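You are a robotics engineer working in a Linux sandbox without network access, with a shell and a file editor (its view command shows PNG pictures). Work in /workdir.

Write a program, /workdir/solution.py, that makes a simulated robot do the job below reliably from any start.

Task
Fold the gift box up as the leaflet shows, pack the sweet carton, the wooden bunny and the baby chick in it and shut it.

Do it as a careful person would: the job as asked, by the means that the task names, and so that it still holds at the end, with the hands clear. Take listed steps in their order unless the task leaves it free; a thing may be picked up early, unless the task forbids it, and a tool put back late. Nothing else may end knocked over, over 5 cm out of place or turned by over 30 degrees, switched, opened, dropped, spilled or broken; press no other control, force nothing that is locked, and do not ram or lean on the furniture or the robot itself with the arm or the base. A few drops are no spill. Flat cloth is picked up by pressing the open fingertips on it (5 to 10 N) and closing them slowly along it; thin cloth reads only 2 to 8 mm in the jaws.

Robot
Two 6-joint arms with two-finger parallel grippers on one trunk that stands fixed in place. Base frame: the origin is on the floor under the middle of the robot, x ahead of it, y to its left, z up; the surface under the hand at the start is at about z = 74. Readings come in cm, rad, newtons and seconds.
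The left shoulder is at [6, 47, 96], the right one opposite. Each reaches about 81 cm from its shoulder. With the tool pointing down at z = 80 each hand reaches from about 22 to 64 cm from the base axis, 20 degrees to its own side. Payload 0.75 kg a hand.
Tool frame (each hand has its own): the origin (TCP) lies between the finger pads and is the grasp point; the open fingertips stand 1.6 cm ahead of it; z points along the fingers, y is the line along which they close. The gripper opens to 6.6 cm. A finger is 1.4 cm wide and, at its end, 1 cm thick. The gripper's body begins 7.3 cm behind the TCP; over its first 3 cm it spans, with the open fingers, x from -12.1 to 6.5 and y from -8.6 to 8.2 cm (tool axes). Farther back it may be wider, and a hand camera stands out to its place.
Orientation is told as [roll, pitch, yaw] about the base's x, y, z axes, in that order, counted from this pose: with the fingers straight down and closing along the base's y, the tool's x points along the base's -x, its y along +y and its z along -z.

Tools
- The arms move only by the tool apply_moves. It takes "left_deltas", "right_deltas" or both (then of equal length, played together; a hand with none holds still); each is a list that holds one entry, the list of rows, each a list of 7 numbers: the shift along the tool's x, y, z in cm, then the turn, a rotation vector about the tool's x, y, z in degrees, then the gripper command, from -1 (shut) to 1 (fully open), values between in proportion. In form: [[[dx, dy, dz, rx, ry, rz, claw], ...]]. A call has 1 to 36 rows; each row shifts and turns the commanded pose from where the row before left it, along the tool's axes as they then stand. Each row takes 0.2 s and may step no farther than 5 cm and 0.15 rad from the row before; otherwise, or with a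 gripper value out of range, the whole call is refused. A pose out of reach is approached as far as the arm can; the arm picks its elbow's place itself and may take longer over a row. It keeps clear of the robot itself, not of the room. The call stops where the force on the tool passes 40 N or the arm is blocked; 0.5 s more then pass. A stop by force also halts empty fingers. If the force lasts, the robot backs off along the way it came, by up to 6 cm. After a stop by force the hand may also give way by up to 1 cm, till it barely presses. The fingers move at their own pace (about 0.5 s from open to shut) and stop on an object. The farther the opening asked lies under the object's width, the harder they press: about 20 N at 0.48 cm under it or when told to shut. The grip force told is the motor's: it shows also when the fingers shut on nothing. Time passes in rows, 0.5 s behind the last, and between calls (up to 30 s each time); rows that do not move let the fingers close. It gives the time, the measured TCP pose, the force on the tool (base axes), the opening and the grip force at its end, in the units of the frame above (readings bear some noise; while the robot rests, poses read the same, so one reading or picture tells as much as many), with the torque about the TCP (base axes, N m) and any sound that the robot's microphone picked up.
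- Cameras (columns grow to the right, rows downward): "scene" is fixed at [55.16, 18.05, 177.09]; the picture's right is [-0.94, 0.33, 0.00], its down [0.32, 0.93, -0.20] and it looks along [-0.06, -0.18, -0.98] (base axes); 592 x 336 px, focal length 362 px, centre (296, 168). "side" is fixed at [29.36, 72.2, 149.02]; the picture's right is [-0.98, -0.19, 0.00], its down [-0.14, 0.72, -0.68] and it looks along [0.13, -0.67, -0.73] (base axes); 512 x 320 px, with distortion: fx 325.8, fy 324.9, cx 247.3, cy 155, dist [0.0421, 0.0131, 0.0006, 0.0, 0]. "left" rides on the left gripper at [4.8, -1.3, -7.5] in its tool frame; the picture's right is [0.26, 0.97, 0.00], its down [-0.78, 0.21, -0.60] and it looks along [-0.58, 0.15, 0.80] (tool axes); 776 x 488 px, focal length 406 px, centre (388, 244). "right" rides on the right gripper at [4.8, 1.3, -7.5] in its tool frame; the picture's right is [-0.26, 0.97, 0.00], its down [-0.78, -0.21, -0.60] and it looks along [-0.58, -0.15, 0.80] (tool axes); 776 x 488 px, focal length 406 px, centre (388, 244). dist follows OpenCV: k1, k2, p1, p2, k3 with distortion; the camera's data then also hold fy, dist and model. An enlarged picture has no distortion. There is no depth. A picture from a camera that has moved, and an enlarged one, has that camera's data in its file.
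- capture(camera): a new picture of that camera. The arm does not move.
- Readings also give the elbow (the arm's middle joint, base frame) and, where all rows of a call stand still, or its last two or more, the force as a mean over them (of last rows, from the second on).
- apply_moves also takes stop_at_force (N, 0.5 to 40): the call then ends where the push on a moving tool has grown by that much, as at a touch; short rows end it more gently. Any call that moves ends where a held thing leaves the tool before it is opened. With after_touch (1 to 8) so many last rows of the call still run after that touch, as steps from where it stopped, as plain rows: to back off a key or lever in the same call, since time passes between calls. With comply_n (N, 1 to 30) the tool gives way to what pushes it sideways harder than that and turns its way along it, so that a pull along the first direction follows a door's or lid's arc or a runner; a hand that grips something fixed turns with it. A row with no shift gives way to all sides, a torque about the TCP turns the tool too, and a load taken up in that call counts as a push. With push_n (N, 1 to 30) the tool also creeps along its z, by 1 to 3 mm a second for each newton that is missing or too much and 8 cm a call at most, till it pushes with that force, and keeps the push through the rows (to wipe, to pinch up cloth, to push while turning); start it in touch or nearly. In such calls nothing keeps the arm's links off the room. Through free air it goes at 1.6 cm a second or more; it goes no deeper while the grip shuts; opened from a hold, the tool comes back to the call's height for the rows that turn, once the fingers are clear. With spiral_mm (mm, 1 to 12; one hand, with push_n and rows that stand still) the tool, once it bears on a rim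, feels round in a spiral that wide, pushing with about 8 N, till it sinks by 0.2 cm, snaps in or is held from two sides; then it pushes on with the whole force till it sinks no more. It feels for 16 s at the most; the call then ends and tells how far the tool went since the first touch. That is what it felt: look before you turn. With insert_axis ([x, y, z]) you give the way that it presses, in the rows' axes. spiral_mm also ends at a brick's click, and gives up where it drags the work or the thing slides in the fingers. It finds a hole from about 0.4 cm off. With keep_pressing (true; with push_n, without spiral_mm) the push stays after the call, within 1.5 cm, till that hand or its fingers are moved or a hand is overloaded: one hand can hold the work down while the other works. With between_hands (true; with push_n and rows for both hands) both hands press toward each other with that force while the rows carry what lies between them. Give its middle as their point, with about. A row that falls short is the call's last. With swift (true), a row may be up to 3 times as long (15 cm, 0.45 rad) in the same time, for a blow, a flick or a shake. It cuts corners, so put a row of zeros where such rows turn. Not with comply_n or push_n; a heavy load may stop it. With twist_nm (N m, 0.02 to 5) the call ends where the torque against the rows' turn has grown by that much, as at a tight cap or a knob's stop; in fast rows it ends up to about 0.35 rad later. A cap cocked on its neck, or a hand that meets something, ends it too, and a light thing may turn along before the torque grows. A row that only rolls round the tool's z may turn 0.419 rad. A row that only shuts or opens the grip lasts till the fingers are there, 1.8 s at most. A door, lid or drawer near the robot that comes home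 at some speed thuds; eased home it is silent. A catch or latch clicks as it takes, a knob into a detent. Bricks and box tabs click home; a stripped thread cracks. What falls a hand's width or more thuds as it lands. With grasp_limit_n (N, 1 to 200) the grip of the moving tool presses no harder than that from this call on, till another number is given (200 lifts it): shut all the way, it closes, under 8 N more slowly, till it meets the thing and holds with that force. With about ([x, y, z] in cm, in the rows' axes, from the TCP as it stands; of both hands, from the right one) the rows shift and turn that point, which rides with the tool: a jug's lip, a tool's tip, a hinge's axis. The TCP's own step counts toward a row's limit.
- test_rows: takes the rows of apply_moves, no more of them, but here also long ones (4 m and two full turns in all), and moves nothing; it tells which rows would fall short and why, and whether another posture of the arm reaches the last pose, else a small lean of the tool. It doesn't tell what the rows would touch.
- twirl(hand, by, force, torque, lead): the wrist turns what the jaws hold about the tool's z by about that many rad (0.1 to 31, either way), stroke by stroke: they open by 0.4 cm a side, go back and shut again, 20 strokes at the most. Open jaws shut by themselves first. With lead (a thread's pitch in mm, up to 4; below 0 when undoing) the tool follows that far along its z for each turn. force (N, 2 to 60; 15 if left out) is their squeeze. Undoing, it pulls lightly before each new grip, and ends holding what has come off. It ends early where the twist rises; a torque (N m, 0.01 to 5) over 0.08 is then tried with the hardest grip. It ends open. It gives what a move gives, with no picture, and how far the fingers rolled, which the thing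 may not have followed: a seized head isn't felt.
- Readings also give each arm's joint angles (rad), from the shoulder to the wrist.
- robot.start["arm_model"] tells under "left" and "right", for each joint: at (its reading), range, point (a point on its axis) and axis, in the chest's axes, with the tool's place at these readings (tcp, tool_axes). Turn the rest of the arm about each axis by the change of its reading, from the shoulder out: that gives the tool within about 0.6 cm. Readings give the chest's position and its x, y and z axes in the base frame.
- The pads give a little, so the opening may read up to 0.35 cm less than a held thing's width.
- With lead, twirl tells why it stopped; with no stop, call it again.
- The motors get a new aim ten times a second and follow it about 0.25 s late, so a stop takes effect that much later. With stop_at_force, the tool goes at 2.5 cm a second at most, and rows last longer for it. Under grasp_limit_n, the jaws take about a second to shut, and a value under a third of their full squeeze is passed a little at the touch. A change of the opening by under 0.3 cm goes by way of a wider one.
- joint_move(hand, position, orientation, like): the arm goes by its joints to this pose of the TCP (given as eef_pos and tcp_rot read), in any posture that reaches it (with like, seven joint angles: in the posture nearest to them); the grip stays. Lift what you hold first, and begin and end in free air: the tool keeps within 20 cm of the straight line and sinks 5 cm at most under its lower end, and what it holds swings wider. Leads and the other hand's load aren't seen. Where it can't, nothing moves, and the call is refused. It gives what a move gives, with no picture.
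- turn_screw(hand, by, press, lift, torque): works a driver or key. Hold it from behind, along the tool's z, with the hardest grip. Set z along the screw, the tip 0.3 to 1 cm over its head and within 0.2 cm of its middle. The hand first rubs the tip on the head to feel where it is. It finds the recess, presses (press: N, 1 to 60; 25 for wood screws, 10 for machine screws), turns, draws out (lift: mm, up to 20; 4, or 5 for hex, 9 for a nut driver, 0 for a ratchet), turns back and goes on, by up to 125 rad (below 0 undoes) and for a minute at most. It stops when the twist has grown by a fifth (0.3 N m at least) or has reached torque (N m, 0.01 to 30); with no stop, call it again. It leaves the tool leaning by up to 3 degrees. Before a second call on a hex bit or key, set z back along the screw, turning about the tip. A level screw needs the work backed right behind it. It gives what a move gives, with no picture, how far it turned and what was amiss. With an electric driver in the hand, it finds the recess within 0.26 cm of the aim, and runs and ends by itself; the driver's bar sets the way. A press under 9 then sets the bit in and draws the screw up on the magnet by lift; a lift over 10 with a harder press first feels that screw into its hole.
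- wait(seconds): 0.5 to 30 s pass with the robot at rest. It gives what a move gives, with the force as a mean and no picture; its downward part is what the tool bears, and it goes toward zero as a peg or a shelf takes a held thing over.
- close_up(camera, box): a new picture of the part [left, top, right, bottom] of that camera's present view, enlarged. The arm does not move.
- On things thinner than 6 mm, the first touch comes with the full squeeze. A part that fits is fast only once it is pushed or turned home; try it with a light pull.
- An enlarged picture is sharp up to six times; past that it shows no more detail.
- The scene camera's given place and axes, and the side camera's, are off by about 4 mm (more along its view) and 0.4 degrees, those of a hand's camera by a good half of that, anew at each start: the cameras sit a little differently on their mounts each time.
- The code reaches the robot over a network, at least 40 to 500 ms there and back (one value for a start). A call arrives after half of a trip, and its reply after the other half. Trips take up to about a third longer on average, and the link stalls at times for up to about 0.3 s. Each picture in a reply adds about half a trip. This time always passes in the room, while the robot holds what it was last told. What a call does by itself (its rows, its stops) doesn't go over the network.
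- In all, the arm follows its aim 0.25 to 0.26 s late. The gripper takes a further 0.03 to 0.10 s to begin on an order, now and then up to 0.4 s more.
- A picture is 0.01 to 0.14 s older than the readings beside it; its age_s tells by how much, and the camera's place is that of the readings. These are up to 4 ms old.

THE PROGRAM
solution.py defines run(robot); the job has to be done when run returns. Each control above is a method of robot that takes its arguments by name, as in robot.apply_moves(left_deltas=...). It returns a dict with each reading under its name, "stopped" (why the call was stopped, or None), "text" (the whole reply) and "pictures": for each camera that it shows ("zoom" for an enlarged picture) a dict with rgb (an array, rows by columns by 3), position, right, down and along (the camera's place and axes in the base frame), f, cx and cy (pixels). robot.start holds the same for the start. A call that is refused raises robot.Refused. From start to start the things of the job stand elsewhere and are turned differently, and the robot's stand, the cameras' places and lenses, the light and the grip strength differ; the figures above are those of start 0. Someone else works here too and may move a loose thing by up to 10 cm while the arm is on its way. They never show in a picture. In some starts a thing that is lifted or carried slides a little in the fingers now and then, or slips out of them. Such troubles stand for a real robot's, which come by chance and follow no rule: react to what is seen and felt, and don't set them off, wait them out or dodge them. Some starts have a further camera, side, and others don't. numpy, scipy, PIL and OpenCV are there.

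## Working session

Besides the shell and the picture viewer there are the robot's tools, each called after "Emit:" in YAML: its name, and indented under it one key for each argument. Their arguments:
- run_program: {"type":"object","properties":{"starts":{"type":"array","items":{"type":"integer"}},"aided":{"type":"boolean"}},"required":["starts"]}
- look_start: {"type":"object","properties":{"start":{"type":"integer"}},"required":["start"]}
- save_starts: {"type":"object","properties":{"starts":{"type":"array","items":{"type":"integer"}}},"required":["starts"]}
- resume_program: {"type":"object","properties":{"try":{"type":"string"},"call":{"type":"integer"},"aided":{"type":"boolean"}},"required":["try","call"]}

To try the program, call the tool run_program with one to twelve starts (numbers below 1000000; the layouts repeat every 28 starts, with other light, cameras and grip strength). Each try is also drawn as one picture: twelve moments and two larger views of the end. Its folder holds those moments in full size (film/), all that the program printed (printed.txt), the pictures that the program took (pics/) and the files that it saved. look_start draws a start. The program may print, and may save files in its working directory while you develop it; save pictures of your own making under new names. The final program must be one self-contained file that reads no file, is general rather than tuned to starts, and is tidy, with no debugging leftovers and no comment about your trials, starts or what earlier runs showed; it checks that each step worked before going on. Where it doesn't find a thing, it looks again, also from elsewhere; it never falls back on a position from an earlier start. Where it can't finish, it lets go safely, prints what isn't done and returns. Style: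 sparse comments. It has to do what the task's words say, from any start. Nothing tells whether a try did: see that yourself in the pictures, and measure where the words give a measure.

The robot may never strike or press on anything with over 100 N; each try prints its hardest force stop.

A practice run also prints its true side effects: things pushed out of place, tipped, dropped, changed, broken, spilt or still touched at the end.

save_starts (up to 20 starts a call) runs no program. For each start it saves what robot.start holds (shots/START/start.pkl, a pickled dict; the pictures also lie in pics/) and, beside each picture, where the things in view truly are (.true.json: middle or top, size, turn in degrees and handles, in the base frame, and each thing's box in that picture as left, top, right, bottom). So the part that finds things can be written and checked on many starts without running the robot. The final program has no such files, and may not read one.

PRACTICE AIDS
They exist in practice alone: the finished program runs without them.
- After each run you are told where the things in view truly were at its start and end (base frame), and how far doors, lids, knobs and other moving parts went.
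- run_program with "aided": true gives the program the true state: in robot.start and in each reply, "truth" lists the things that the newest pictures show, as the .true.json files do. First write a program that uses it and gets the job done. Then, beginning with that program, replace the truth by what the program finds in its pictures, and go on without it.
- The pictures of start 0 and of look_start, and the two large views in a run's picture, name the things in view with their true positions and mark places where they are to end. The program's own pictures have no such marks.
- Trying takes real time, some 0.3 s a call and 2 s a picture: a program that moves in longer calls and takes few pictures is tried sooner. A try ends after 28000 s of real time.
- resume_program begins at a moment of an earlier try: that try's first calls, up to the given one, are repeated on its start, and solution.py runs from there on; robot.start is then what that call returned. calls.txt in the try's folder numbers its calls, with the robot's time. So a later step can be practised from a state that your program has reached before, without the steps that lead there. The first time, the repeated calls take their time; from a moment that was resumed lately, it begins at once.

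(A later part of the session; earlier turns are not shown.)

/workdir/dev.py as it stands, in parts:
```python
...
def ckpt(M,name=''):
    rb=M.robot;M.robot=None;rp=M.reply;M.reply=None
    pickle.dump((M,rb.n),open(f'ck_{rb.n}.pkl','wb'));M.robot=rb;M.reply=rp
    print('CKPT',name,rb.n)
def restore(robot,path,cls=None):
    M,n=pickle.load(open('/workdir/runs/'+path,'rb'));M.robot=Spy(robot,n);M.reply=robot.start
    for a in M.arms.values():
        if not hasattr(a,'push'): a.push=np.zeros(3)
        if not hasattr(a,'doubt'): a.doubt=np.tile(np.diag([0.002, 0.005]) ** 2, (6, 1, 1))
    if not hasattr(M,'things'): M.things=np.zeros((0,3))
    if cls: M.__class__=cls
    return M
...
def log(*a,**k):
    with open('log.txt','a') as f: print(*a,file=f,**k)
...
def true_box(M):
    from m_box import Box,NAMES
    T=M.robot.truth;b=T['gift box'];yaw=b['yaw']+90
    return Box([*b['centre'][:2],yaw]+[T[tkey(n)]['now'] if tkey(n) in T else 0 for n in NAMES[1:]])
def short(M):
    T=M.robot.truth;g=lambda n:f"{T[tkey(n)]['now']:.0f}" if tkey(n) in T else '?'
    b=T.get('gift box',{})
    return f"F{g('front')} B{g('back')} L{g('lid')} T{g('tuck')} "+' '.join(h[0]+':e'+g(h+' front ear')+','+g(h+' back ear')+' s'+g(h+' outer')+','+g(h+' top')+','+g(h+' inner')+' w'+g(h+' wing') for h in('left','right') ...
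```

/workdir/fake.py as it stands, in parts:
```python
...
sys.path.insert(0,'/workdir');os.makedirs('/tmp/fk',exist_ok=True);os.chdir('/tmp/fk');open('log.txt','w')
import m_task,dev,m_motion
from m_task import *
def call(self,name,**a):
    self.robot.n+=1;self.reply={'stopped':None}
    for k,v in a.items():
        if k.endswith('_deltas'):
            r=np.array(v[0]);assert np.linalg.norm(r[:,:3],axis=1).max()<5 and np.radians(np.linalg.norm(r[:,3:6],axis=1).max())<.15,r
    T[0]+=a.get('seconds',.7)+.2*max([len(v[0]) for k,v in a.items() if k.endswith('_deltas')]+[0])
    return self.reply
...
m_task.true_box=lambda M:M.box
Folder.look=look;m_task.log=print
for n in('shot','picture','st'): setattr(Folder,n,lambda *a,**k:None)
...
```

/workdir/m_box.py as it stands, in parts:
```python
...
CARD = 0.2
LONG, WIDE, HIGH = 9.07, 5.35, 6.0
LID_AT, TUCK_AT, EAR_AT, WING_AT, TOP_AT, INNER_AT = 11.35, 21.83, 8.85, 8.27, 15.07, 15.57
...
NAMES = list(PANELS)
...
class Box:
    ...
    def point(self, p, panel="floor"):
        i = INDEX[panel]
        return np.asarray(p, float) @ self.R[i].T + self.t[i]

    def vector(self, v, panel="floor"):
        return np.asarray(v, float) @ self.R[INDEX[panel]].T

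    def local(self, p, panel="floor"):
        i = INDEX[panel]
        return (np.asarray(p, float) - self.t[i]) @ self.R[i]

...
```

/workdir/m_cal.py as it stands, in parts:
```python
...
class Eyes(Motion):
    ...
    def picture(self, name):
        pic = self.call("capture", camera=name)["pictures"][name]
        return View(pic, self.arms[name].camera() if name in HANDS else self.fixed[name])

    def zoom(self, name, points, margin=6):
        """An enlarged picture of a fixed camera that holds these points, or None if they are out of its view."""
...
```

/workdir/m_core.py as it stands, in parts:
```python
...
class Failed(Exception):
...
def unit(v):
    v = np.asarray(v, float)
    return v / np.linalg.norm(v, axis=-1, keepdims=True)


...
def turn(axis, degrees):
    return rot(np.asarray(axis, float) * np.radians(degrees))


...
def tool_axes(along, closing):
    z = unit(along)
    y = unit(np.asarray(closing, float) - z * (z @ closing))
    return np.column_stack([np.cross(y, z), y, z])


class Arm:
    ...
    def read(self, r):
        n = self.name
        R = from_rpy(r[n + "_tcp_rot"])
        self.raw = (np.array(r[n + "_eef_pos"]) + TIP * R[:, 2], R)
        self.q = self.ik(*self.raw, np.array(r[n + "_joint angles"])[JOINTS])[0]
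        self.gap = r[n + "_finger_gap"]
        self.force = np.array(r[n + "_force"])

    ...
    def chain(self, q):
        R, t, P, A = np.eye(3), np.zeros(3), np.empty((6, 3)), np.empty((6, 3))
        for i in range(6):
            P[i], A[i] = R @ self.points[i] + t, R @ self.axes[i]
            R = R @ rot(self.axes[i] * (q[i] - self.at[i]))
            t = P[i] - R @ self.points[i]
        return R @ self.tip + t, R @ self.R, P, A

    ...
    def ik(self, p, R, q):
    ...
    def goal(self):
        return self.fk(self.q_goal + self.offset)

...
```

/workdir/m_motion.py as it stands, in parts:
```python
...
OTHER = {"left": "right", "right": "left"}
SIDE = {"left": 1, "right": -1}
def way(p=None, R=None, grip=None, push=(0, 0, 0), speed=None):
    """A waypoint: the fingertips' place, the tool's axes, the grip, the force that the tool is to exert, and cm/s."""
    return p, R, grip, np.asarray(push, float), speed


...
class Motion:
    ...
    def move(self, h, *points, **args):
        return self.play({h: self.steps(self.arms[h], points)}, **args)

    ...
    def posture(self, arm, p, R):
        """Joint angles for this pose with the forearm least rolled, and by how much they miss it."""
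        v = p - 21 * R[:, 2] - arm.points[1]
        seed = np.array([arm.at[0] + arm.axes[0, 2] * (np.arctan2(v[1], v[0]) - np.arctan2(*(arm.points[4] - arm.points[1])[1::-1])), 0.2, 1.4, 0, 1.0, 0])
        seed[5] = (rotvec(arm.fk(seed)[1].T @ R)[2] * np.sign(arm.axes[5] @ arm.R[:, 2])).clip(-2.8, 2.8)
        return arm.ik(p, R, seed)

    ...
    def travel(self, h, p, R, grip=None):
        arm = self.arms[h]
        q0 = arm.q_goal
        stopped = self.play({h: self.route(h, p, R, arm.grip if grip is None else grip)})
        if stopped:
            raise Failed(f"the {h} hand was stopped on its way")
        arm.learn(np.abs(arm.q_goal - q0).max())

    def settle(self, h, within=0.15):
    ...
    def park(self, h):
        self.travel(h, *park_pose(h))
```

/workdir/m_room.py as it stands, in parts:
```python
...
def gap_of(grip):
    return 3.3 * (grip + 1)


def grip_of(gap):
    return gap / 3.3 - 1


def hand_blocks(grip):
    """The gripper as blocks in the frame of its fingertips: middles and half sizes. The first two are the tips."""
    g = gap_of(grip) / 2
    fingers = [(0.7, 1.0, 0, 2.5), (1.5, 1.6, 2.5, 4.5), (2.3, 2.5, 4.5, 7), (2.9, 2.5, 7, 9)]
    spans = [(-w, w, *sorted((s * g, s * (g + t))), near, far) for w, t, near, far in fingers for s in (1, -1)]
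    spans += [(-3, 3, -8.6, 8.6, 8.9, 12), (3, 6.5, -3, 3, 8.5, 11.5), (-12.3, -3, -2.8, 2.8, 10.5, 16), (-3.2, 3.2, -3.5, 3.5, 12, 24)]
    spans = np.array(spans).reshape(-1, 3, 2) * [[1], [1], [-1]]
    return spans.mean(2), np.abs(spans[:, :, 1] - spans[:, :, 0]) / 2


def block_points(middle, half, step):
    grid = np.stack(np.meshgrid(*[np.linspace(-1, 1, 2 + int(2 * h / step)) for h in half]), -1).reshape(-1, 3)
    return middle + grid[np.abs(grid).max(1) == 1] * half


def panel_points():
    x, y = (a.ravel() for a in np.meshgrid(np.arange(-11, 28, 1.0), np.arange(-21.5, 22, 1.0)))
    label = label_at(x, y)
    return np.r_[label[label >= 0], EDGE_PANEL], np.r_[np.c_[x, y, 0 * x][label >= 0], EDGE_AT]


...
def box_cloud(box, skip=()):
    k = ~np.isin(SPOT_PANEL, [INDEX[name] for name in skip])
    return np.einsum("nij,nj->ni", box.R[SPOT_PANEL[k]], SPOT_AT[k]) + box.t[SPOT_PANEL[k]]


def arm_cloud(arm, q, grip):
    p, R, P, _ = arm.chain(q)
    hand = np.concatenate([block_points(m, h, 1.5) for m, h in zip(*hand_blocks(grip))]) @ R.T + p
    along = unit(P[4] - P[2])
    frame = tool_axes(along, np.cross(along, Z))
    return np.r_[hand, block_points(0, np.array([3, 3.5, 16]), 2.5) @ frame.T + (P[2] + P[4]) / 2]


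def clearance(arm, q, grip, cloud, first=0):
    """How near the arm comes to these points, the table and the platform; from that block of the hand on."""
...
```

View /workdir/runs/030_start5/film.png

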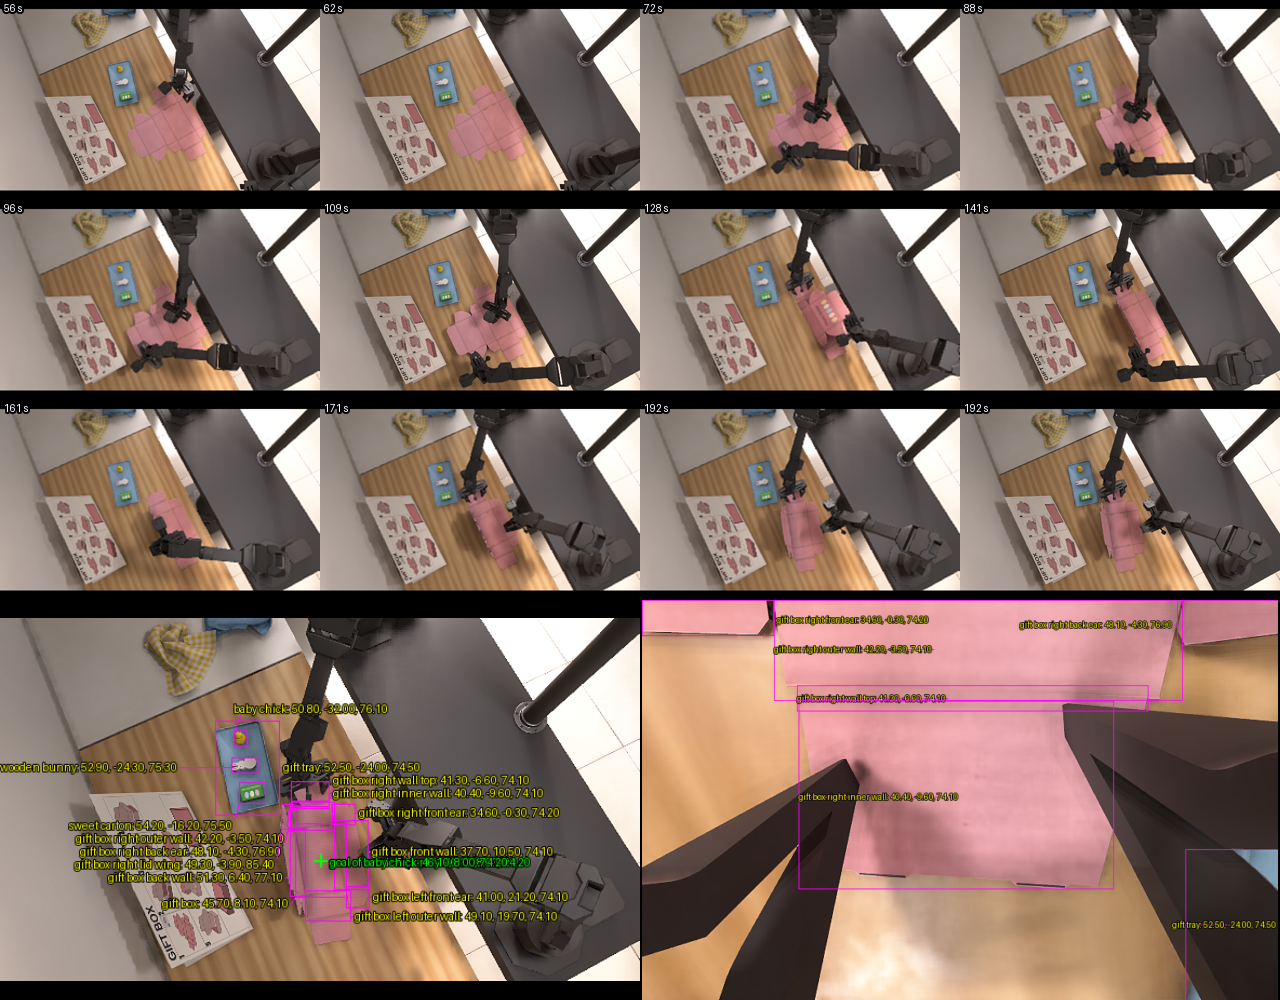

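```bash
cd /workdir; cat lay.py lib0.py srch.py | head -90; python lay.py
```

```text
from lib0 import *
import pickle
ims=[]
for s in range(28):
    S=pickle.load(open(f'shots/{s}/start.pkl','rb'));c={k:(np.array(v) if isinstance(v,list) else v) for k,v in S['pictures']['scene'].items()}
    im=rect(c,(0,0),0,(10,78),(-48,48),2.6).copy();T=truth(s)
    b=T['gift box'];t=T.get('gift tray')
    for x in(17,33): cv2.line(im,(0,int((78-x)*2.6)),(250,int((78-x)*2.6)),(0,255,255),1)
    cv2.line(im,(125,0),(125,200),(0,255,255),1)
    cv2.putText(im,str(s),(2,14),0,.5,(255,255,0),2);ims.append(im)
    print(s,b['centre'][:2],b['yaw']+90,t and (t['centre'][:2],t['yaw']),'side' in S['pictures'],np.round(c['position']))
save('a',tile(ims,6))
import numpy as np, json
from scipy.spatial.transform import Rotation as Rot
R0=np.diag([-1.,1,-1])
def rot_of(rpy): return Rot.from_euler('xyz',rpy).as_matrix()@R0
import cv2, pickle, glob
def load(run,name):
    c=json.load(open(f'{run}/pics/{name}.json')); c={k:(np.array(v) if isinstance(v,list) else v) for k,v in c.items()}
    c['rgb']=cv2.imread(f'{run}/pics/{name}.png')[:,:,::-1].copy(); return c
def proj(c,P):
    d=np.asarray(P,float)-c['position']; z=d@c['along']
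    x=d@c['right']/z; y=d@c['down']/z
    if 'dist' in c:
        k=c['dist']; r2=x*x+y*y; s=1+k[0]*r2+k[1]*r2**2+k[4]*r2**3
        x,y=x*s+2*k[2]*x*y+k[3]*(r2+2*x*x),y*s+k[2]*(r2+2*y*y)+2*k[3]*x*y
    return np.stack([c['cx']+c['f']*x,c['cy']+c.get('fy',c['f'])*y],-1)
def rect(c,o,yaw,xr,yr,ppc,z=74.2):
    xs=np.arange(xr[1],xr[0],-1/ppc); ys=np.arange(yr[1],yr[0],-1/ppc)
    X,Y=np.meshgrid(xs,ys,indexing='ij'); cs,sn=np.cos(yaw),np.sin(yaw)
    P=np.stack([o[0]+cs*X-sn*Y,o[1]+sn*X+cs*Y,X*0+z],-1)
    uv=(proj(c,P)-.5).astype(np.float32)
    return cv2.remap(c['rgb'],uv[...,0],uv[...,1],cv2.INTER_CUBIC)
def truth(s):
    T={}
    for f in glob.glob(f'shots/{s}/pics/*.true.json'):
        for t in json.load(open(f))['things']: T[t['name']]=t
    return T
def save(n,im): cv2.imwrite('v/'+n+'.png',im[:,:,::-1])
def tile(a,n):
    a=list(a)
    while len(a)%n: a.append(a[0]*0)
    return np.vstack([np.hstack(a[i:i+n]) for i in range(0,len(a),n)])
"""offline search: best numbers for a plan over several box places (CMA-like)"""
import sys,os,pickle;sys.path.insert(0,'/workdir');os.chdir('/tmp/fk')
from m_task import *
import why
class R0: start={};Refused=Exception
def setup(x,y,folds,yaw=0):
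    M=restore(R0(),'007_start5/ck_28.pkl',Folder);M.box=flat_box(x,y,yaw).folded(folds)
    for a in M.arms.values(): a.offset*=0
    return M
def room(M,h,plan,option,cl,cap=2):
    arm=M.arms[h];q=None;o=[]
    for (p,R,grip,*_),box,touched in plan(*option):
        q0=q;q,miss=M.posture(arm,p,R) if q is None else arm.ik(p,R,q)
        key=(box.state.tobytes(),touched)
        if key not in cl: cl[key]=M.obstacles(h,box,touched),M.obstacles(h,box)
        ease=min(8*np.abs(q-arm.limits.T).min()-1.2,8*(q[2]-.4),6*abs(q[4])-.5)-2*miss
        o.append(min(cap,ease,clearance(arm,q,grip,cl[key][0],2),clearance(arm,q,grip,cl[key][1],6)))
    return min(o)+.15*np.mean(o)
def search(cases,seed,spread,gens=14,pop=30,pen=.02,rs=0):
    rng=np.random.default_rng(rs);m=np.zeros(len(seed));s=np.ones(len(seed));cl=[{} for c in cases];best=(-9,)
    for g in range(gens):
        T=m+s*rng.normal(size=(pop,len(seed)))
        v=np.array([min(room(M,h,pl,seed+t*np.array(spread),c) for (M,h,pl),c in zip(cases,cl))-pen*t@t for t in T])
        k=np.argsort(-v)[:7];
        if v[k[0]]>best[0]: best=(v[k[0]],seed+T[k[0]]*np.array(spread))
        s=.6*s+.4*np.sqrt(((T[k]-m)**2).mean(0));m=T[k].mean(0)
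    print('%.2f'%best[0],best[1].round(1).tolist())
    for M,h,pl in cases: why.explain(M,h,best[1],pl)
    return best[1]
0 [36.9, 21.0] -6.0 ([50.5, -17.6], -46.0) True [ 55.  18. 177.]
1 [32.3, 12.7] -12.0 ([39.1, -25.0], -67.0) True [  4.  16. 210.]
2 [28.3, 2.4] -25.0 ([34.7, -30.3], -64.0) True [ 11. -27. 169.]
3 [32.3, 2.9] -15.0 None True [ 46.   2. 176.]
4 [36.9, 14.2] -1.0 None True [ 31.  33. 176.]
5 [34.9, 8.1] 3.0 ([52.5, -24.0], -12.0) True [ 53.  22. 207.]
6 [26.1, 3.2] -4.0 None True [-10. -38. 207.]
7 [37.9, 15.8] -8.0 ([48.5, -30.1], 90.0) True [ 35.  25. 176.]
8 [25.9, 2.6] -20.0 ([42.1, -23.9], 135.0) True [ -1. -12. 169.]
9 [35.7, 10.9] -17.0 None True [ 50.   2. 213.]
10 [30.8, 11.4] 31.0 ([39.4, -29.1], -10.0) True [ -2.  -1. 210.]
11 [31.2, 9.9] -9.0 ([33.9, -26.4], -173.0) True [ 17. -28. 172.]
12 [38.0, 19.7] 5.0 None True [ 12.  33. 205.]
13 [33.5, 16.0] 14.0 None True [ 62.  10. 213.]
14 [28.5, 5.3] -22.0 ([44.5, -24.5], 20.0) True [  4.  -3. 170.]
15 [30.1, 15.3] 16.0 None True [ 17.  -4. 170.]
16 [33.9, 8.1] -23.0 None True [ 54.  22. 210.]
17 [32.6, 5.6] 20.0 None True [ 11. -25. 172.]
18 [25.2, 8.6] -27.0 ([35.4, -24.8], -73.0) True [  8. -20. 168.]
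19 [33.7, 10.3] 22.0 ([47.7, -23.1], -167.0) True [  4.  11. 207.]
20 [25.9, 13.3] -10.0 ([39.9, -19.5], 93.0) True [ -5. -19. 203.]
21 [33.1, 17.9] -10.0 ([43.0, -15.3], -123.0) True [ 10.  49. 206.]
22 [38.1, 10.8] 7.0 ([40.9, -30.1], -16.0) True [ 25.  27. 174.]
23 [37.1, 17.2] 8.0 None True [ 23.  26. 173.]
24 [36.8, 11.9] -24.0 ([50.2, -21.0], -98.0) True [ 24.  14. 176.]
25 [35.7, 19.3] 24.0 ([39.7, -26.6], 113.0) True [ 51.  21. 178.]
26 [33.0, 20.3] -11.0 ([45.8, -15.6], 95.0) True [ 28.  32. 171.]
27 [24.3, 15.5] 9.0 ([51.6, -28.3], 114.0) True [ 14.   6. 179.]
```

View /workdir/v/a.png

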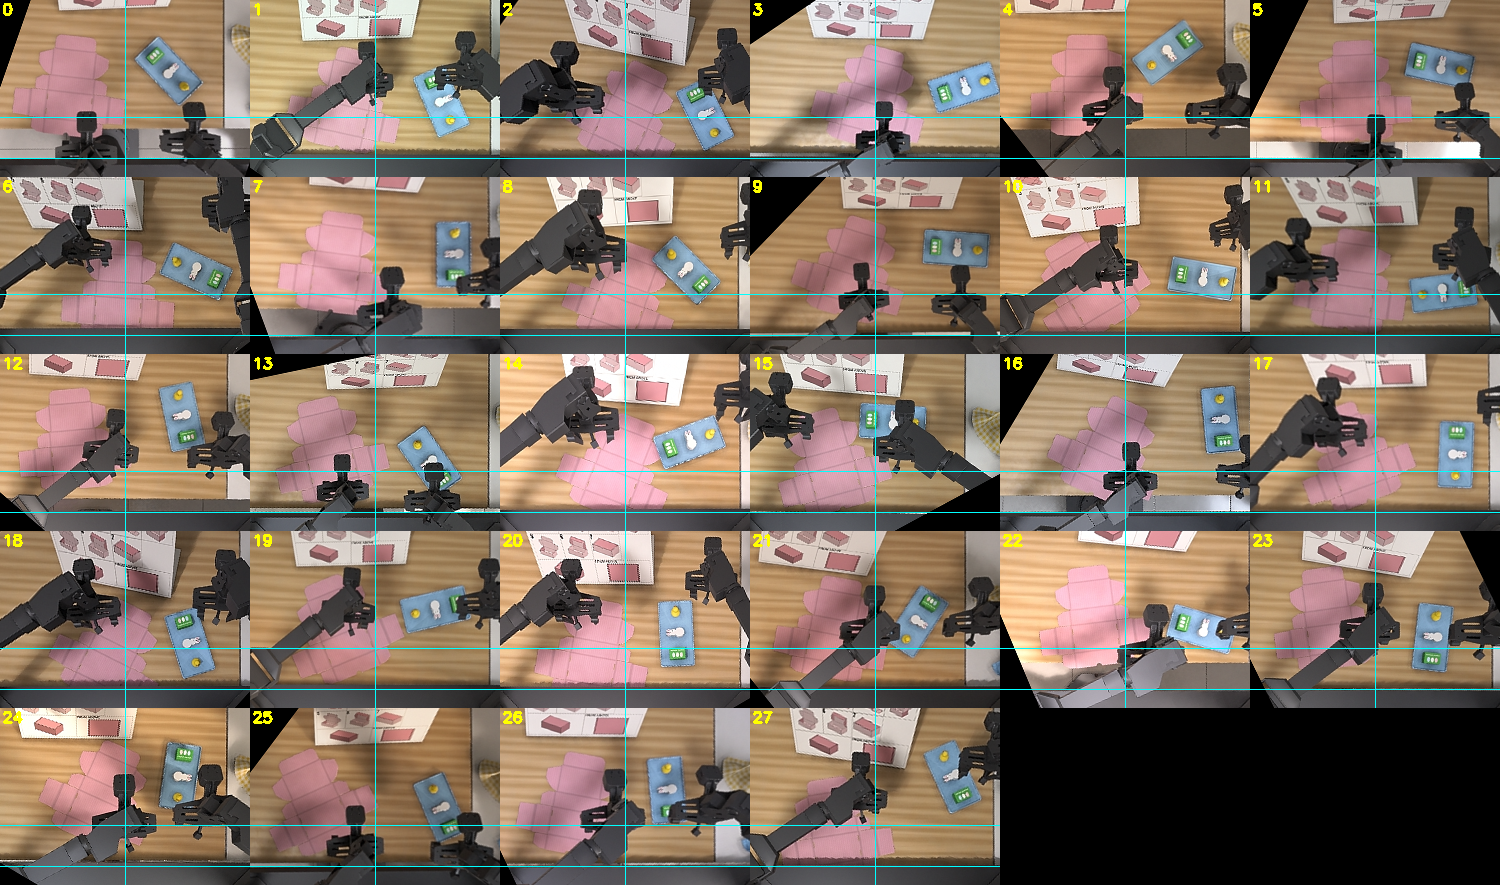

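```bash
cd /workdir && cp m_task.py old_task1.py && python - <<'E'
s=open('m_room.py').read()
s=s.replace('''def hand_blocks(grip):''','''@cache
def hand_blocks(grip):''')
s=s.replace('''def panel_points():''','''@cache
def hand_points(grip):
    return np.concatenate([block_points(m, h, 1.5) for m, h in zip(*hand_blocks(grip))])


FOREARM = block_points(0, np.array([3, 3.5, 16]), 2.5)


def panel_points():''')
s=s.replace('''    hand = np.concatenate([block_points(m, h, 1.5) for m, h in zip(*hand_blocks(grip))]) @ R.T + p
''','')
s=s.replace("np.r_[hand, block_points(0, np.array([3, 3.5, 16]), 2.5) @ frame.T","np.r_[hand_points(grip) @ R.T + p, FOREARM @ frame.T")
open('m_room.py','w').write(s)
s=open('m_core.py').read()
s="from functools import cache\n\n"+s
open('m_core.py','w').write(s)
E
cat > m_plan.py <<'E'
from m_cal import *
from dev import *

# ---------------------------------------------------------------- choosing stances


def polar(angle):
    return np.cos(np.radians(angle)), np.sin(np.radians(angle))


def bear(R, n, gap=0.0):
    """How far the fingertips reach from their middle in that direction."""
    return 0.7 * abs(R[:, 0] @ n) + (1.0 + gap / 2) * abs(R[:, 1] @ n)


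class Options:
    """A family of ways to do something: plan(*numbers) for numbers around the seeds."""

    def __init__(self, plan, seeds, spread):
        self.plan, self.seeds, self.spread = plan, np.array(seeds, float), np.array(spread, float)


def ease(arm, q, miss):
    """How far a posture is from the joints' limits, a stretched elbow and a straight wrist, on the scale of a clearance."""
    return min(8 * np.abs(q - arm.limits.T).min() - 1.2, 8 * (q[2] - 0.35), 6 * abs(q[4]) - 0.5) - 2 * miss


class Planner(Eyes):
    def at(self, h, x, y, z):
        """A place by the box, with y toward that hand's side and z from the table."""
        return self.box.point([x, SIDE[h] * y, z - CARD / 2])

    def along(self, h, x, y, z):
        return self.box.vector([x, SIDE[h] * y, z])

    def stance(self, h, ahead, out, camera):
        """Tool axes that lean toward the lid and to the hand's own side, its camera turned inward from the lid; degrees."""
        z = -unit(self.along(h, np.tan(np.radians(ahead)), np.tan(np.radians(out)), 1))
        c, s = polar(camera)
        return tool_axes(z, np.cross(self.along(h, c, -s, 0), z))

    def rooms(self, h, stages, held, clouds):
        """The room that the hand has at each stage, and the other hand where it holds the box meanwhile.

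        A stage is a waypoint, the box as it then stands and the panels that the fingers may touch."""
        def cloud(box, skip):
            key = (box.state.tobytes(), skip)
            if key not in clouds:
                clouds[key] = np.r_[self.things, box_cloud(box, skip)]
            return clouds[key]

        arm, other = self.arms[h], self.arms[OTHER[h]]
        posed, squeeze = other.q_goal + other.offset, other.grip
        if held:
            (p, R, squeeze, *_), borne = held
            posed, miss = self.posture(other, p, R)
            yield ease(other, posed, miss)
        beside, q = arm_cloud(other, posed, squeeze), None
        for (p, R, grip, *_), box, touched in stages:
            q, miss = self.posture(arm, p, R) if q is None else arm.ik(p, R, q)
            yield ease(arm, q, miss)
            yield clearance(arm, q, grip, beside) - 0.5
            yield min(clearance(arm, q, grip, cloud(box, touched), 2), clearance(arm, q, grip, cloud(box, ()), 6))
            if held:
                yield min(clearance(other, posed, squeeze, cloud(box, borne), 2), clearance(other, posed, squeeze, cloud(box, ()), 6))

    def choose(self, h, work, hold=None, tries=250):
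        """Numbers for the work and for the other hand's hold that keep well clear, and the room that they leave."""
        n, clouds, rng = len(work.spread), {}, np.random.default_rng(0)
        seeds = [np.r_[a, b] for a in work.seeds for b in (hold.seeds if hold else [[]])]
        spread = np.r_[work.spread, hold.spread if hold else []]

        def worth(option, floor=-np.inf):
            total = 0.0
            for room in self.rooms(h, work.plan(*option[:n]), hold and hold.plan(*option[n:]), clouds):
                total -= max(1.2 - room, 0) ** 2
                if total < floor:
                    break
            return total

        best = (-np.inf,)
        for score, k in sorted(((worth(seed), k) for k, seed in enumerate(seeds)), reverse=True)[:3]:
            step = np.zeros(len(spread))
            for i in range(tries):
                if score + 0.03 * step @ step > -0.15:
                    break
                trial = step + rng.normal(size=len(step)) * (rng.random(len(step)) < 3 / len(step)) * (0.8, 0.25)[i % 2]
                cost = 0.03 * trial @ trial
                if (value := worth(seeds[k] + trial * spread, score + cost) - cost) > score:
                    step, score = trial, value
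            if score > best[0]:
                best = (score, seeds[k] + step * spread)
            if best[0] > -1:
                break
        option = best[1]
        room = min(self.rooms(h, work.plan(*option[:n]), hold and hold.plan(*option[n:]), clouds))
        log('   chose', h, option.round(1), 'room %.1f score %.1f' % (room, best[0]))
        return option[:n], option[n:], room
E
cat > m_task.py <<'E'
from m_plan import *

# ---------------------------------------------------------------- folding
PRELOAD = 4.5


def rim_stance(p, inward, edge, tilt, lean, camera):
    """The pose with the lowest corner of the shut fingers' back at p, facing an edge of the card.

    The tool tilts along the edge and leans away from the card; its camera looks along the edge (1) or against it (-1)."""
    R = tool_axes(-Z, np.cross(camera * edge, -Z))
    R = turn(np.cross(inward, Z), lean) @ turn(np.cross(Z, edge), tilt) @ turn(np.cross(edge, inward), 12) @ R
    return p - R[:, 1] * np.sign(R[:, 1] @ inward) - 0.7 * R[:, 0] * np.sign(R[:, 0] @ edge), R


class Folder(Planner):
    def st(self, tag, h=None):
        o = []
        if h:
            a = self.arms[h]
            o = [self.box.local(a.pose[0]) + [0, 0, .1], 'e', a.pose[0] - a.goal[0], a.force.round(0), 'q4 %.1f' % a.q[4]]
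        log(self.robot.n, tag, *o, short(self), (self.reply.get('stopped') or '')[:90], self.heard())

    def heard(self):
        return ' '.join(l for l in self.reply.get('text', '').split('\n') if 'click' in l or 'sound' in l or 'heard' in l)[:120]

    def look(self, **guess):
        self.picture('scene'); self.picture('side')
        self.box = true_box(self)

    def shot(self, *cams):
        for c in cams or ('side',):
            self.zoom(c, self.box.point([[x, y, z] for x in (-10, 12) for y in (-15, 15) for z in (0, 12)]))

    def pressing(self, g, seeds, spread, grip=-1):
        """Ways to press the blank on the table: a place and a stance."""
        def plan(x, y, *stance):
            R = self.stance(g, *stance)
            return way(self.at(g, x, y, CARD) + Z * bear(R, Z, gap_of(grip)), R, grip), ("floor", f"{g} outer", f"{g} top", f"{g} inner")
        return Options(plan, seeds, spread)

    def on_flap(self, g):
        return self.pressing(g, [(0, 18.5, 0, 17, -90), (0, 18.5, 0, 35, 90)], (0, 0.5, 0, 8, 0), 1)

    def prepare(self, h, work, hold=None, force=0):
        """Chooses how to work, and sets the other hand on the box to suit."""
        option, grasp, room = self.choose(h, work, hold)
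        if room < -0.5:
            raise Failed(f"the {h} hand finds no room to work")
        if hold:
            g, (p, R, grip, *_) = OTHER[h], hold.plan(*grasp)[0]
            self.travel(g, p + 1.2 * Z, R, grip)
            self.move(g, way(p, speed=4), way(push=-force / 2 * Z), way(push=-force * Z))
            self.st('hold', g)
        return option

    def unhold(self, h):
        self.move(h, way(), way(self.arms[h].goal[0] + 1.5 * Z, speed=6))

    def catch_edge(self, h, p, R, inward):
        """Sets the shut fingertips on the table and slides them to p, against an edge. Gives how high the table was felt."""
        arm = self.arms[h]
        self.travel(h, p - 0.6 * inward + Z, R, -1)
        self.settle(h)
        self.move(h, way(p - 0.6 * inward, speed=3), way(push=-5 * Z))
        self.st('down', h)
        error = (arm.pose[0] - p) * Z
        self.move(h, way(p + error, push=PRELOAD * inward - 5 * Z, speed=1.5), *[way(push=PRELOAD * inward - f * Z) for f in (4, 3, 2, 1)])
        self.st('caught', h)
        return error

    def fold_front(self, h, angle):
        forward, edge = self.box.vector(X), self.along(h, 0, 1, 0)

        def pose(a, aside, tilt, lean, late, camera):
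            c, s = polar(a)
            r, high = (5.98, min(5.98 * s, 4.9)) if a < 90 else (4.9, 4.9 * s)
            p = self.at(h, -WIDE - r * c - 0.1 * s, aside, high + 0.1 * (1 - c))
            return rim_stance(p, forward, edge, tilt, np.interp(a, (0, 10, 50, 130), (-1, lean, lean + 3, late)), camera)

        def plan(*option):
            return [(way(*pose(a, *option), -1), self.box.folded({"front": a}), ("front",)) for a in (0, 12, 50, 90, 120, angle)]
        work = Options(plan, [(5.5, 15, 10, 15, 1), (5.5, 15, 10, 15, -1)], (1, 4, 1, 5, 0))
        hold = self.pressing(OTHER[h], [(2.5, 5, -10, 30, c) for c in (180, 130, 90, -90)], (0.5, 1.5, 7, 7, 20))
        option = self.prepare(h, work, hold, 16)
        error = self.catch_edge(h, *pose(0, *option), forward)

        def arc(angles, speed):
            return [way(pose(a, *option)[0] + error, pose(a, *option)[1], push=np.interp(a, (30, 70), (PRELOAD, 0)) * (polar(a)[0] * forward - polar(a)[1] * Z), speed=speed) for a in angles]
        self.move(h, *arc((2, 5, 10, 17, 25), 8)); self.st('25', h)
        self.move(h, *arc(np.linspace(33, angle, 15), 6)); self.st('over', h)
        self.call('wait', seconds=8); self.st('held', h); self.shot()
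        self.move(h, *arc(np.linspace(angle, 90, 6), 8), way(self.at(h, -8.3, option[0], 5)), way(self.at(h, -8.3, option[0], 8))); self.st('off', h)

    def fold_ear(self, h, wall, angle):
        name, d = f"{h} {wall} ear", 1 if wall == "back" else -1
        start = self.box[name] - 22

        def pose(a, *option):
            R = self.stance(h, *(np.interp(a, (55, 145), ends) for ends in zip(option[:3], option[3:])))
            box = self.box.folded({name: a})
            n = -box.vector(Z, name)
            return box.point([d * 8.3, SIDE[h] * (EAR_AT + 3.9), 0], name) + n * (0.1 + bear(R, n)), R

        def plan(*option):
            return [(way(*pose(start, *option), -1), self.box, ())] + [(way(*pose(a, *option), -1), self.box.folded({name: a}), (name,)) for a in np.linspace(start + 22, angle, 7)]
        seeds = [(3, 45, 82, -24, 59, 70)] if d > 0 else [(-8, 18, 130, 0, 18, 165), (-5, 25, 90, -5, 25, 90)]
        option = self.prepare(h, Options(plan, seeds, (10, 10, 30) * 2))
        self.travel(h, *pose(start, *option), -1)
        self.move(h, *[way(*pose(a, *option), speed=6) for a in np.linspace(start, angle, 16)[1:]]); self.st('over', h)
        self.call('wait', seconds=8); self.st('held', h); self.shot()
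        self.move(h, *[way(*pose(a, *option), speed=8) for a in np.linspace(angle, 65, 7)[1:]]); self.st('off', h)

    def hold_flap(self, g, force):
        p, R, grip, *_ = self.on_flap(g).plan(0, 18.5, 0, 17, -90)[0]
        self.travel(g, p + 1.2 * Z, R, grip)
        self.move(g, way(p, speed=4), way(push=-force / 2 * Z), way(push=-force * Z))

    def fold_side(self, h):
        inward, edge = self.along(h, 0, -1, 0), -self.box.vector(X)
        # the finger's corner (y, z), the tool's lean, and the outer wall's and the rolled-over part's angles
        course = np.array([(21.38, 0, -1, 0, 0), (21.37, 0.2, 3, 0, 2), (21.35, 0.5, 7, 0, 5), (21.3, 1, 12, 0, 9), (21.1, 2, 15, 0, 19), (20.5, 3.2, 20, 0, 30),
                           (19.2, 4.4, 25, 3, 42), (17.3, 5.8, 25, 17, 45), (13.9, 8.2, 20, 42, 45), (10.7, 9.3, 12, 62, 45), (7.5, 9.4, 5, 82, 45), (5.6, 8.4, 0, 90, 55), (5.0, 6.6, 0, 90, 88)])

        def pose(k, x, tilt, late, camera):
            y, z, lean = course[k, :3]
            return rim_stance(self.at(h, x, y, z), inward, edge, np.interp(k, (5, 11), (tilt, late)), lean, camera)

        def astride(y, z, gap, x, tilt, late, camera):
            return way(self.at(h, x, y, z), self.stance(h, -late, 0, 90 + 90 * camera), grip_of(gap))

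        def folded(outer, over):
            return self.box.folded({f"{h} outer": outer, f"{h} top": over / 2, f"{h} inner": over / 2})

        def plan(*option):
            wall = tuple(f"{h} {part}" for part in ("outer", "top", "inner", "front ear", "back ear"))
            return [(way(*pose(k, *option), -1), folded(*course[k, 3:]), wall) for k in (0, 5, 7, 9, 11)] + [(astride(8, 4, 4, *option), folded(90, 130), wall), (astride(8.8, 3, 1, *option), folded(90, 180), wall)]
        work = Options(plan, [(0, 14, 8, 1), (0, 14, 14, -1)], (0.3, 4, 4, 0))
        hold = self.pressing(OTHER[h], [(-1, 3, -10, 30, c) for c in (180, 130, 90, -90)], (1, 1.5, 7, 7, 20))
        option = self.prepare(h, work, hold, 16)
        error = self.catch_edge(h, *pose(0, *option), inward)

        def arc(ks):
            return [way(pose(k, *option)[0] + error, pose(k, *option)[1], push=np.interp(k, (4, 7), (PRELOAD, 0)) * inward, speed=8) for k in ks]
        self.move(h, *arc(range(1, 6))); self.st('5', h); self.shot()
        self.move(h, *arc(range(6, 9))); self.st('8', h); self.shot()
        self.move(h, *arc(range(9, 13))); self.st('12', h); self.shot()
        self.move(h, astride(7.9, 6.8, 4, *option), way(), way()); self.st('open', h)
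        self.move(h, way(*astride(8.0, 4, 3.6, *option)[:3], speed=4), way(*astride(8.8, 3, 1.5, *option)[:3], speed=2)); self.st('down', h); self.shot()
        self.move(h, way(grip=-1), way(), way(), way()); self.st('pinch', h); log(self.reply.get('text', '')[-300:]); self.shot()
        self.move(h, way(grip=grip_of(2.5)), way(), way(self.at(h, option[0], 8.8, 8), speed=8)); self.st('off', h)
E
cat > why.py <<'E'
"""patch Planner.choose so that it prints what limits the room"""
import m_task,os
from m_task import *
oc=Planner.choose
def who(self,arm,q,grip,box,touched):
    cs={n:clearance(arm,q,grip,box_cloud(box,[m for m in NAMES if m!=n]),6 if n in touched else 2) for n in NAMES}
    cs['env']=clearance(arm,q,grip,self.things,2)-.001
    w=min(cs,key=cs.get);return '%.1f%s'%(cs[w],w.replace('left ','l').replace('right ','r').replace(' ','')) if cs[w]<1.1 else ''
def es(arm,q,miss):
    if miss>.02: return 'X%.1f'%miss
    lim=np.minimum(q-arm.limits[:,0],arm.limits[:,1]-q)
    return (' L%d'%lim.argmin() if lim.min()<.27 else '')+(' q2=%.2f'%q[2] if q[2]<.5 else '')+(' S%.2f'%q[4] if abs(q[4])<.27 else '')
def explain(self,h,stages,held):
    arm=self.arms[h];other=self.arms[OTHER[h]];q=None;o=[];qo,go=other.q_goal+other.offset,other.grip;head=''
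    if held:
        (p,R,go,*_),borne=held;qo,miss=self.posture(other,p,R);head='H'+es(other,qo,miss)
    for (p,R,grip,*_),box,touched in stages:
        q,miss=self.posture(arm,p,R) if q is None else arm.ik(p,R,q)
        c=clearance(arm,q,grip,arm_cloud(other,qo,go))-.5
        hw=who(self,other,qo,go,box,borne) if held else ''
        o.append(who(self,arm,q,grip,box,touched)+es(arm,q,miss)+(' %.1farm'%c if c<1.1 else '')+(' H:'+hw if hw else ''))
    print('      ',head,'|'.join(o))
def choose(self,h,work,hold=None,**k):
    a,b,r=oc(self,h,work,hold,tries=int(os.environ.get('TRIES',250)))
    if r<1: explain(self,h,work.plan(*a),hold and hold.plan(*b))
    return a,b,r
Planner.choose=choose
E
sed -i 's/^Folder.look=look;m_task.log=print/Folder.look=look;m_task.log=m_plan.log=print/; s/^import m_task,dev,m_motion/import m_task,dev,m_motion,m_plan/' fake.py
cat > solution.py <<'E'
import sys; sys.path.insert(0,'/workdir')
from m_task import *
@wrap
def run(robot,H):
    M=H['M']=restore(robot,'030_start5/ck_70.pkl',Folder)
    M.look();M.park('left')
    M.fold_front('left',147);M.look(front=88);ckpt(M)
    assert M.box['front']>70
    M.unhold('right');M.hold_flap('right',12)
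    M.fold_ear('left','back',148);M.look(left_back_ear=88)
    M.fold_ear('left','front',152);M.look(left_front_ear=90);ckpt(M)
    M.unhold('right');M.hold_flap('left',12)
    M.fold_ear('right','back',148);M.look(right_back_ear=88)
    M.fold_ear('right','front',152);M.look(right_front_ear=90)
    M.unhold('left');M.park('left');M.park('right');M.look();ckpt(M);M.shot('side','scene')
    M.fold_side('left');M.look();M.unhold('right');M.park('left');M.park('right');M.look();M.shot('side','scene')
E
time python fake.py | grep -v "^[0-9]" | cut -c1-220
```

```text
   chose left [  6.2   4.8   4.4  14.4   1.    2.6  11.5 -14.8  29.3 166. ] room -0.5 score -5.7
       H  -0.5arm|0.8env 0.3arm||||
Traceback (most recent call last):
  File "/workdir/dev.py", line 42, in run
    try: f(robot,H)
         ~^^^^^^^^^
  File "/workdir/solution.py", line 7, in run
    M.fold_front('left',147);M.look(front=88);ckpt(M)
    ~~~~~~~~~~~~^^^^^^^^^^^^
  File "/workdir/m_task.py", line 85, in fold_front
    option = self.prepare(h, work, hold, 16)
  File "/workdir/m_task.py", line 49, in prepare
    raise Failed(f"the {h} hand finds no room to work")
m_core.Failed: the left hand finds no room to work

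CKPT end 71
time [3.3]
real	0m57.247s
user	0m51.653s
sys	0m5.383s
```

```bash
cd /workdir && cat > /tmp/p.py <<'E'
import sys,os,time;sys.path.insert(0,'/workdir');os.chdir('/tmp/fk')
from m_task import *
class R0: start={};Refused=Exception
M=restore(R0(),'030_start5/ck_70.pkl',Folder)
arm=M.arms['left'];q=arm.q
cl=box_cloud(M.box);print(cl.shape,arm_cloud(arm,q,-1).shape)
def T(n,f,k=200):
    t=time.process_time();w=time.time()
    for i in range(k): f()
    print(n,'%.3f ms cpu %.3f wall'%((time.process_time()-t)/k*1e3,(time.time()-w)/k*1e3))
T('chain',lambda:arm.chain(q));T('clear',lambda:clearance(arm,q,-1,cl,2));T('cloud',lambda:box_cloud(M.box));T('fold',lambda:M.box.folded({'front':3}))
p,R=arm.fk(q+.1);T('ik',lambda:arm.ik(p,R,q));T('posture',lambda:M.posture(arm,p,R));T('armcloud',lambda:arm_cloud(arm,q,-1))
E
python /tmp/p.py
```

```text
(2185, 3) (1118, 3)
chain 0.243 ms cpu 0.244 wall
clear 1.050 ms cpu 1.050 wall
cloud 0.408 ms cpu 0.408 wall
fold 0.589 ms cpu 0.590 wall
ik 2.061 ms cpu 2.073 wall
posture 3.959 ms cpu 3.963 wall
armcloud 0.625 ms cpu 0.632 wall
```

```bash
cd /workdir && cat >> /tmp/p.py <<'E'
for a in M.arms.values():
    p,R,P,A=a.chain(np.zeros(6));print(P.round(2),A.round(3),p,R.round(3),a.limits.T,sep='\n')
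E
python /tmp/p.py | tail -44
```

```text
(2185, 3) (1118, 3)
chain 0.319 ms cpu 0.319 wall
clear 1.234 ms cpu 1.234 wall
cloud 0.428 ms cpu 0.428 wall
fold 0.643 ms cpu 0.643 wall
ik 2.209 ms cpu 2.210 wall
posture 3.226 ms cpu 3.239 wall
armcloud 0.605 ms cpu 0.606 wall
[[  6.    47.    91.2 ]
 [  6.    47.    96.  ]
 [ 11.96  47.   126.  ]
 [ 11.96  47.01 146.  ]
 [ 11.95  47.   156.  ]
 [ 11.95  47.   166.47]]
[[ 0.  0. -1.]
 [ 0.  1.  0.]
 [ 0.  1. -0.]
 [-0. -0. -1.]
 [ 0.  1. -0.]
 [ 0.  0. -1.]]
[ 11.95  47.   177.57]
[[ 1.  0. -0.]
 [-0.  1. -0.]
 [ 0.  0.  1.]]
[[-3.05 -1.82  0.03 -3.05 -1.83 -3.05]
 [ 3.05  1.22  3.11  3.05  2.2   3.05]]
[[  6.   -47.    91.19]
 [  6.   -47.    96.  ]
 [ 11.95 -47.   126.  ]
 [ 11.96 -47.01 146.  ]
 [ 11.95 -47.   156.  ]
 [ 11.95 -47.   166.48]]
[[ 0.  0.  1.]
 [ 0.  1.  0.]
 [ 0.  1.  0.]
 [-0. -0.  1.]
 [-0.  1.  0.]
 [-0. -0.  1.]]
[ 11.94 -47.   177.57]
[[ 1. -0. -0.]
 [ 0.  1. -0.]
 [ 0.  0.  1.]]
[[-3.05 -1.82  0.03 -3.05 -1.83 -3.05]
 [ 3.05  1.22  3.11  3.05  2.2   3.05]]
```

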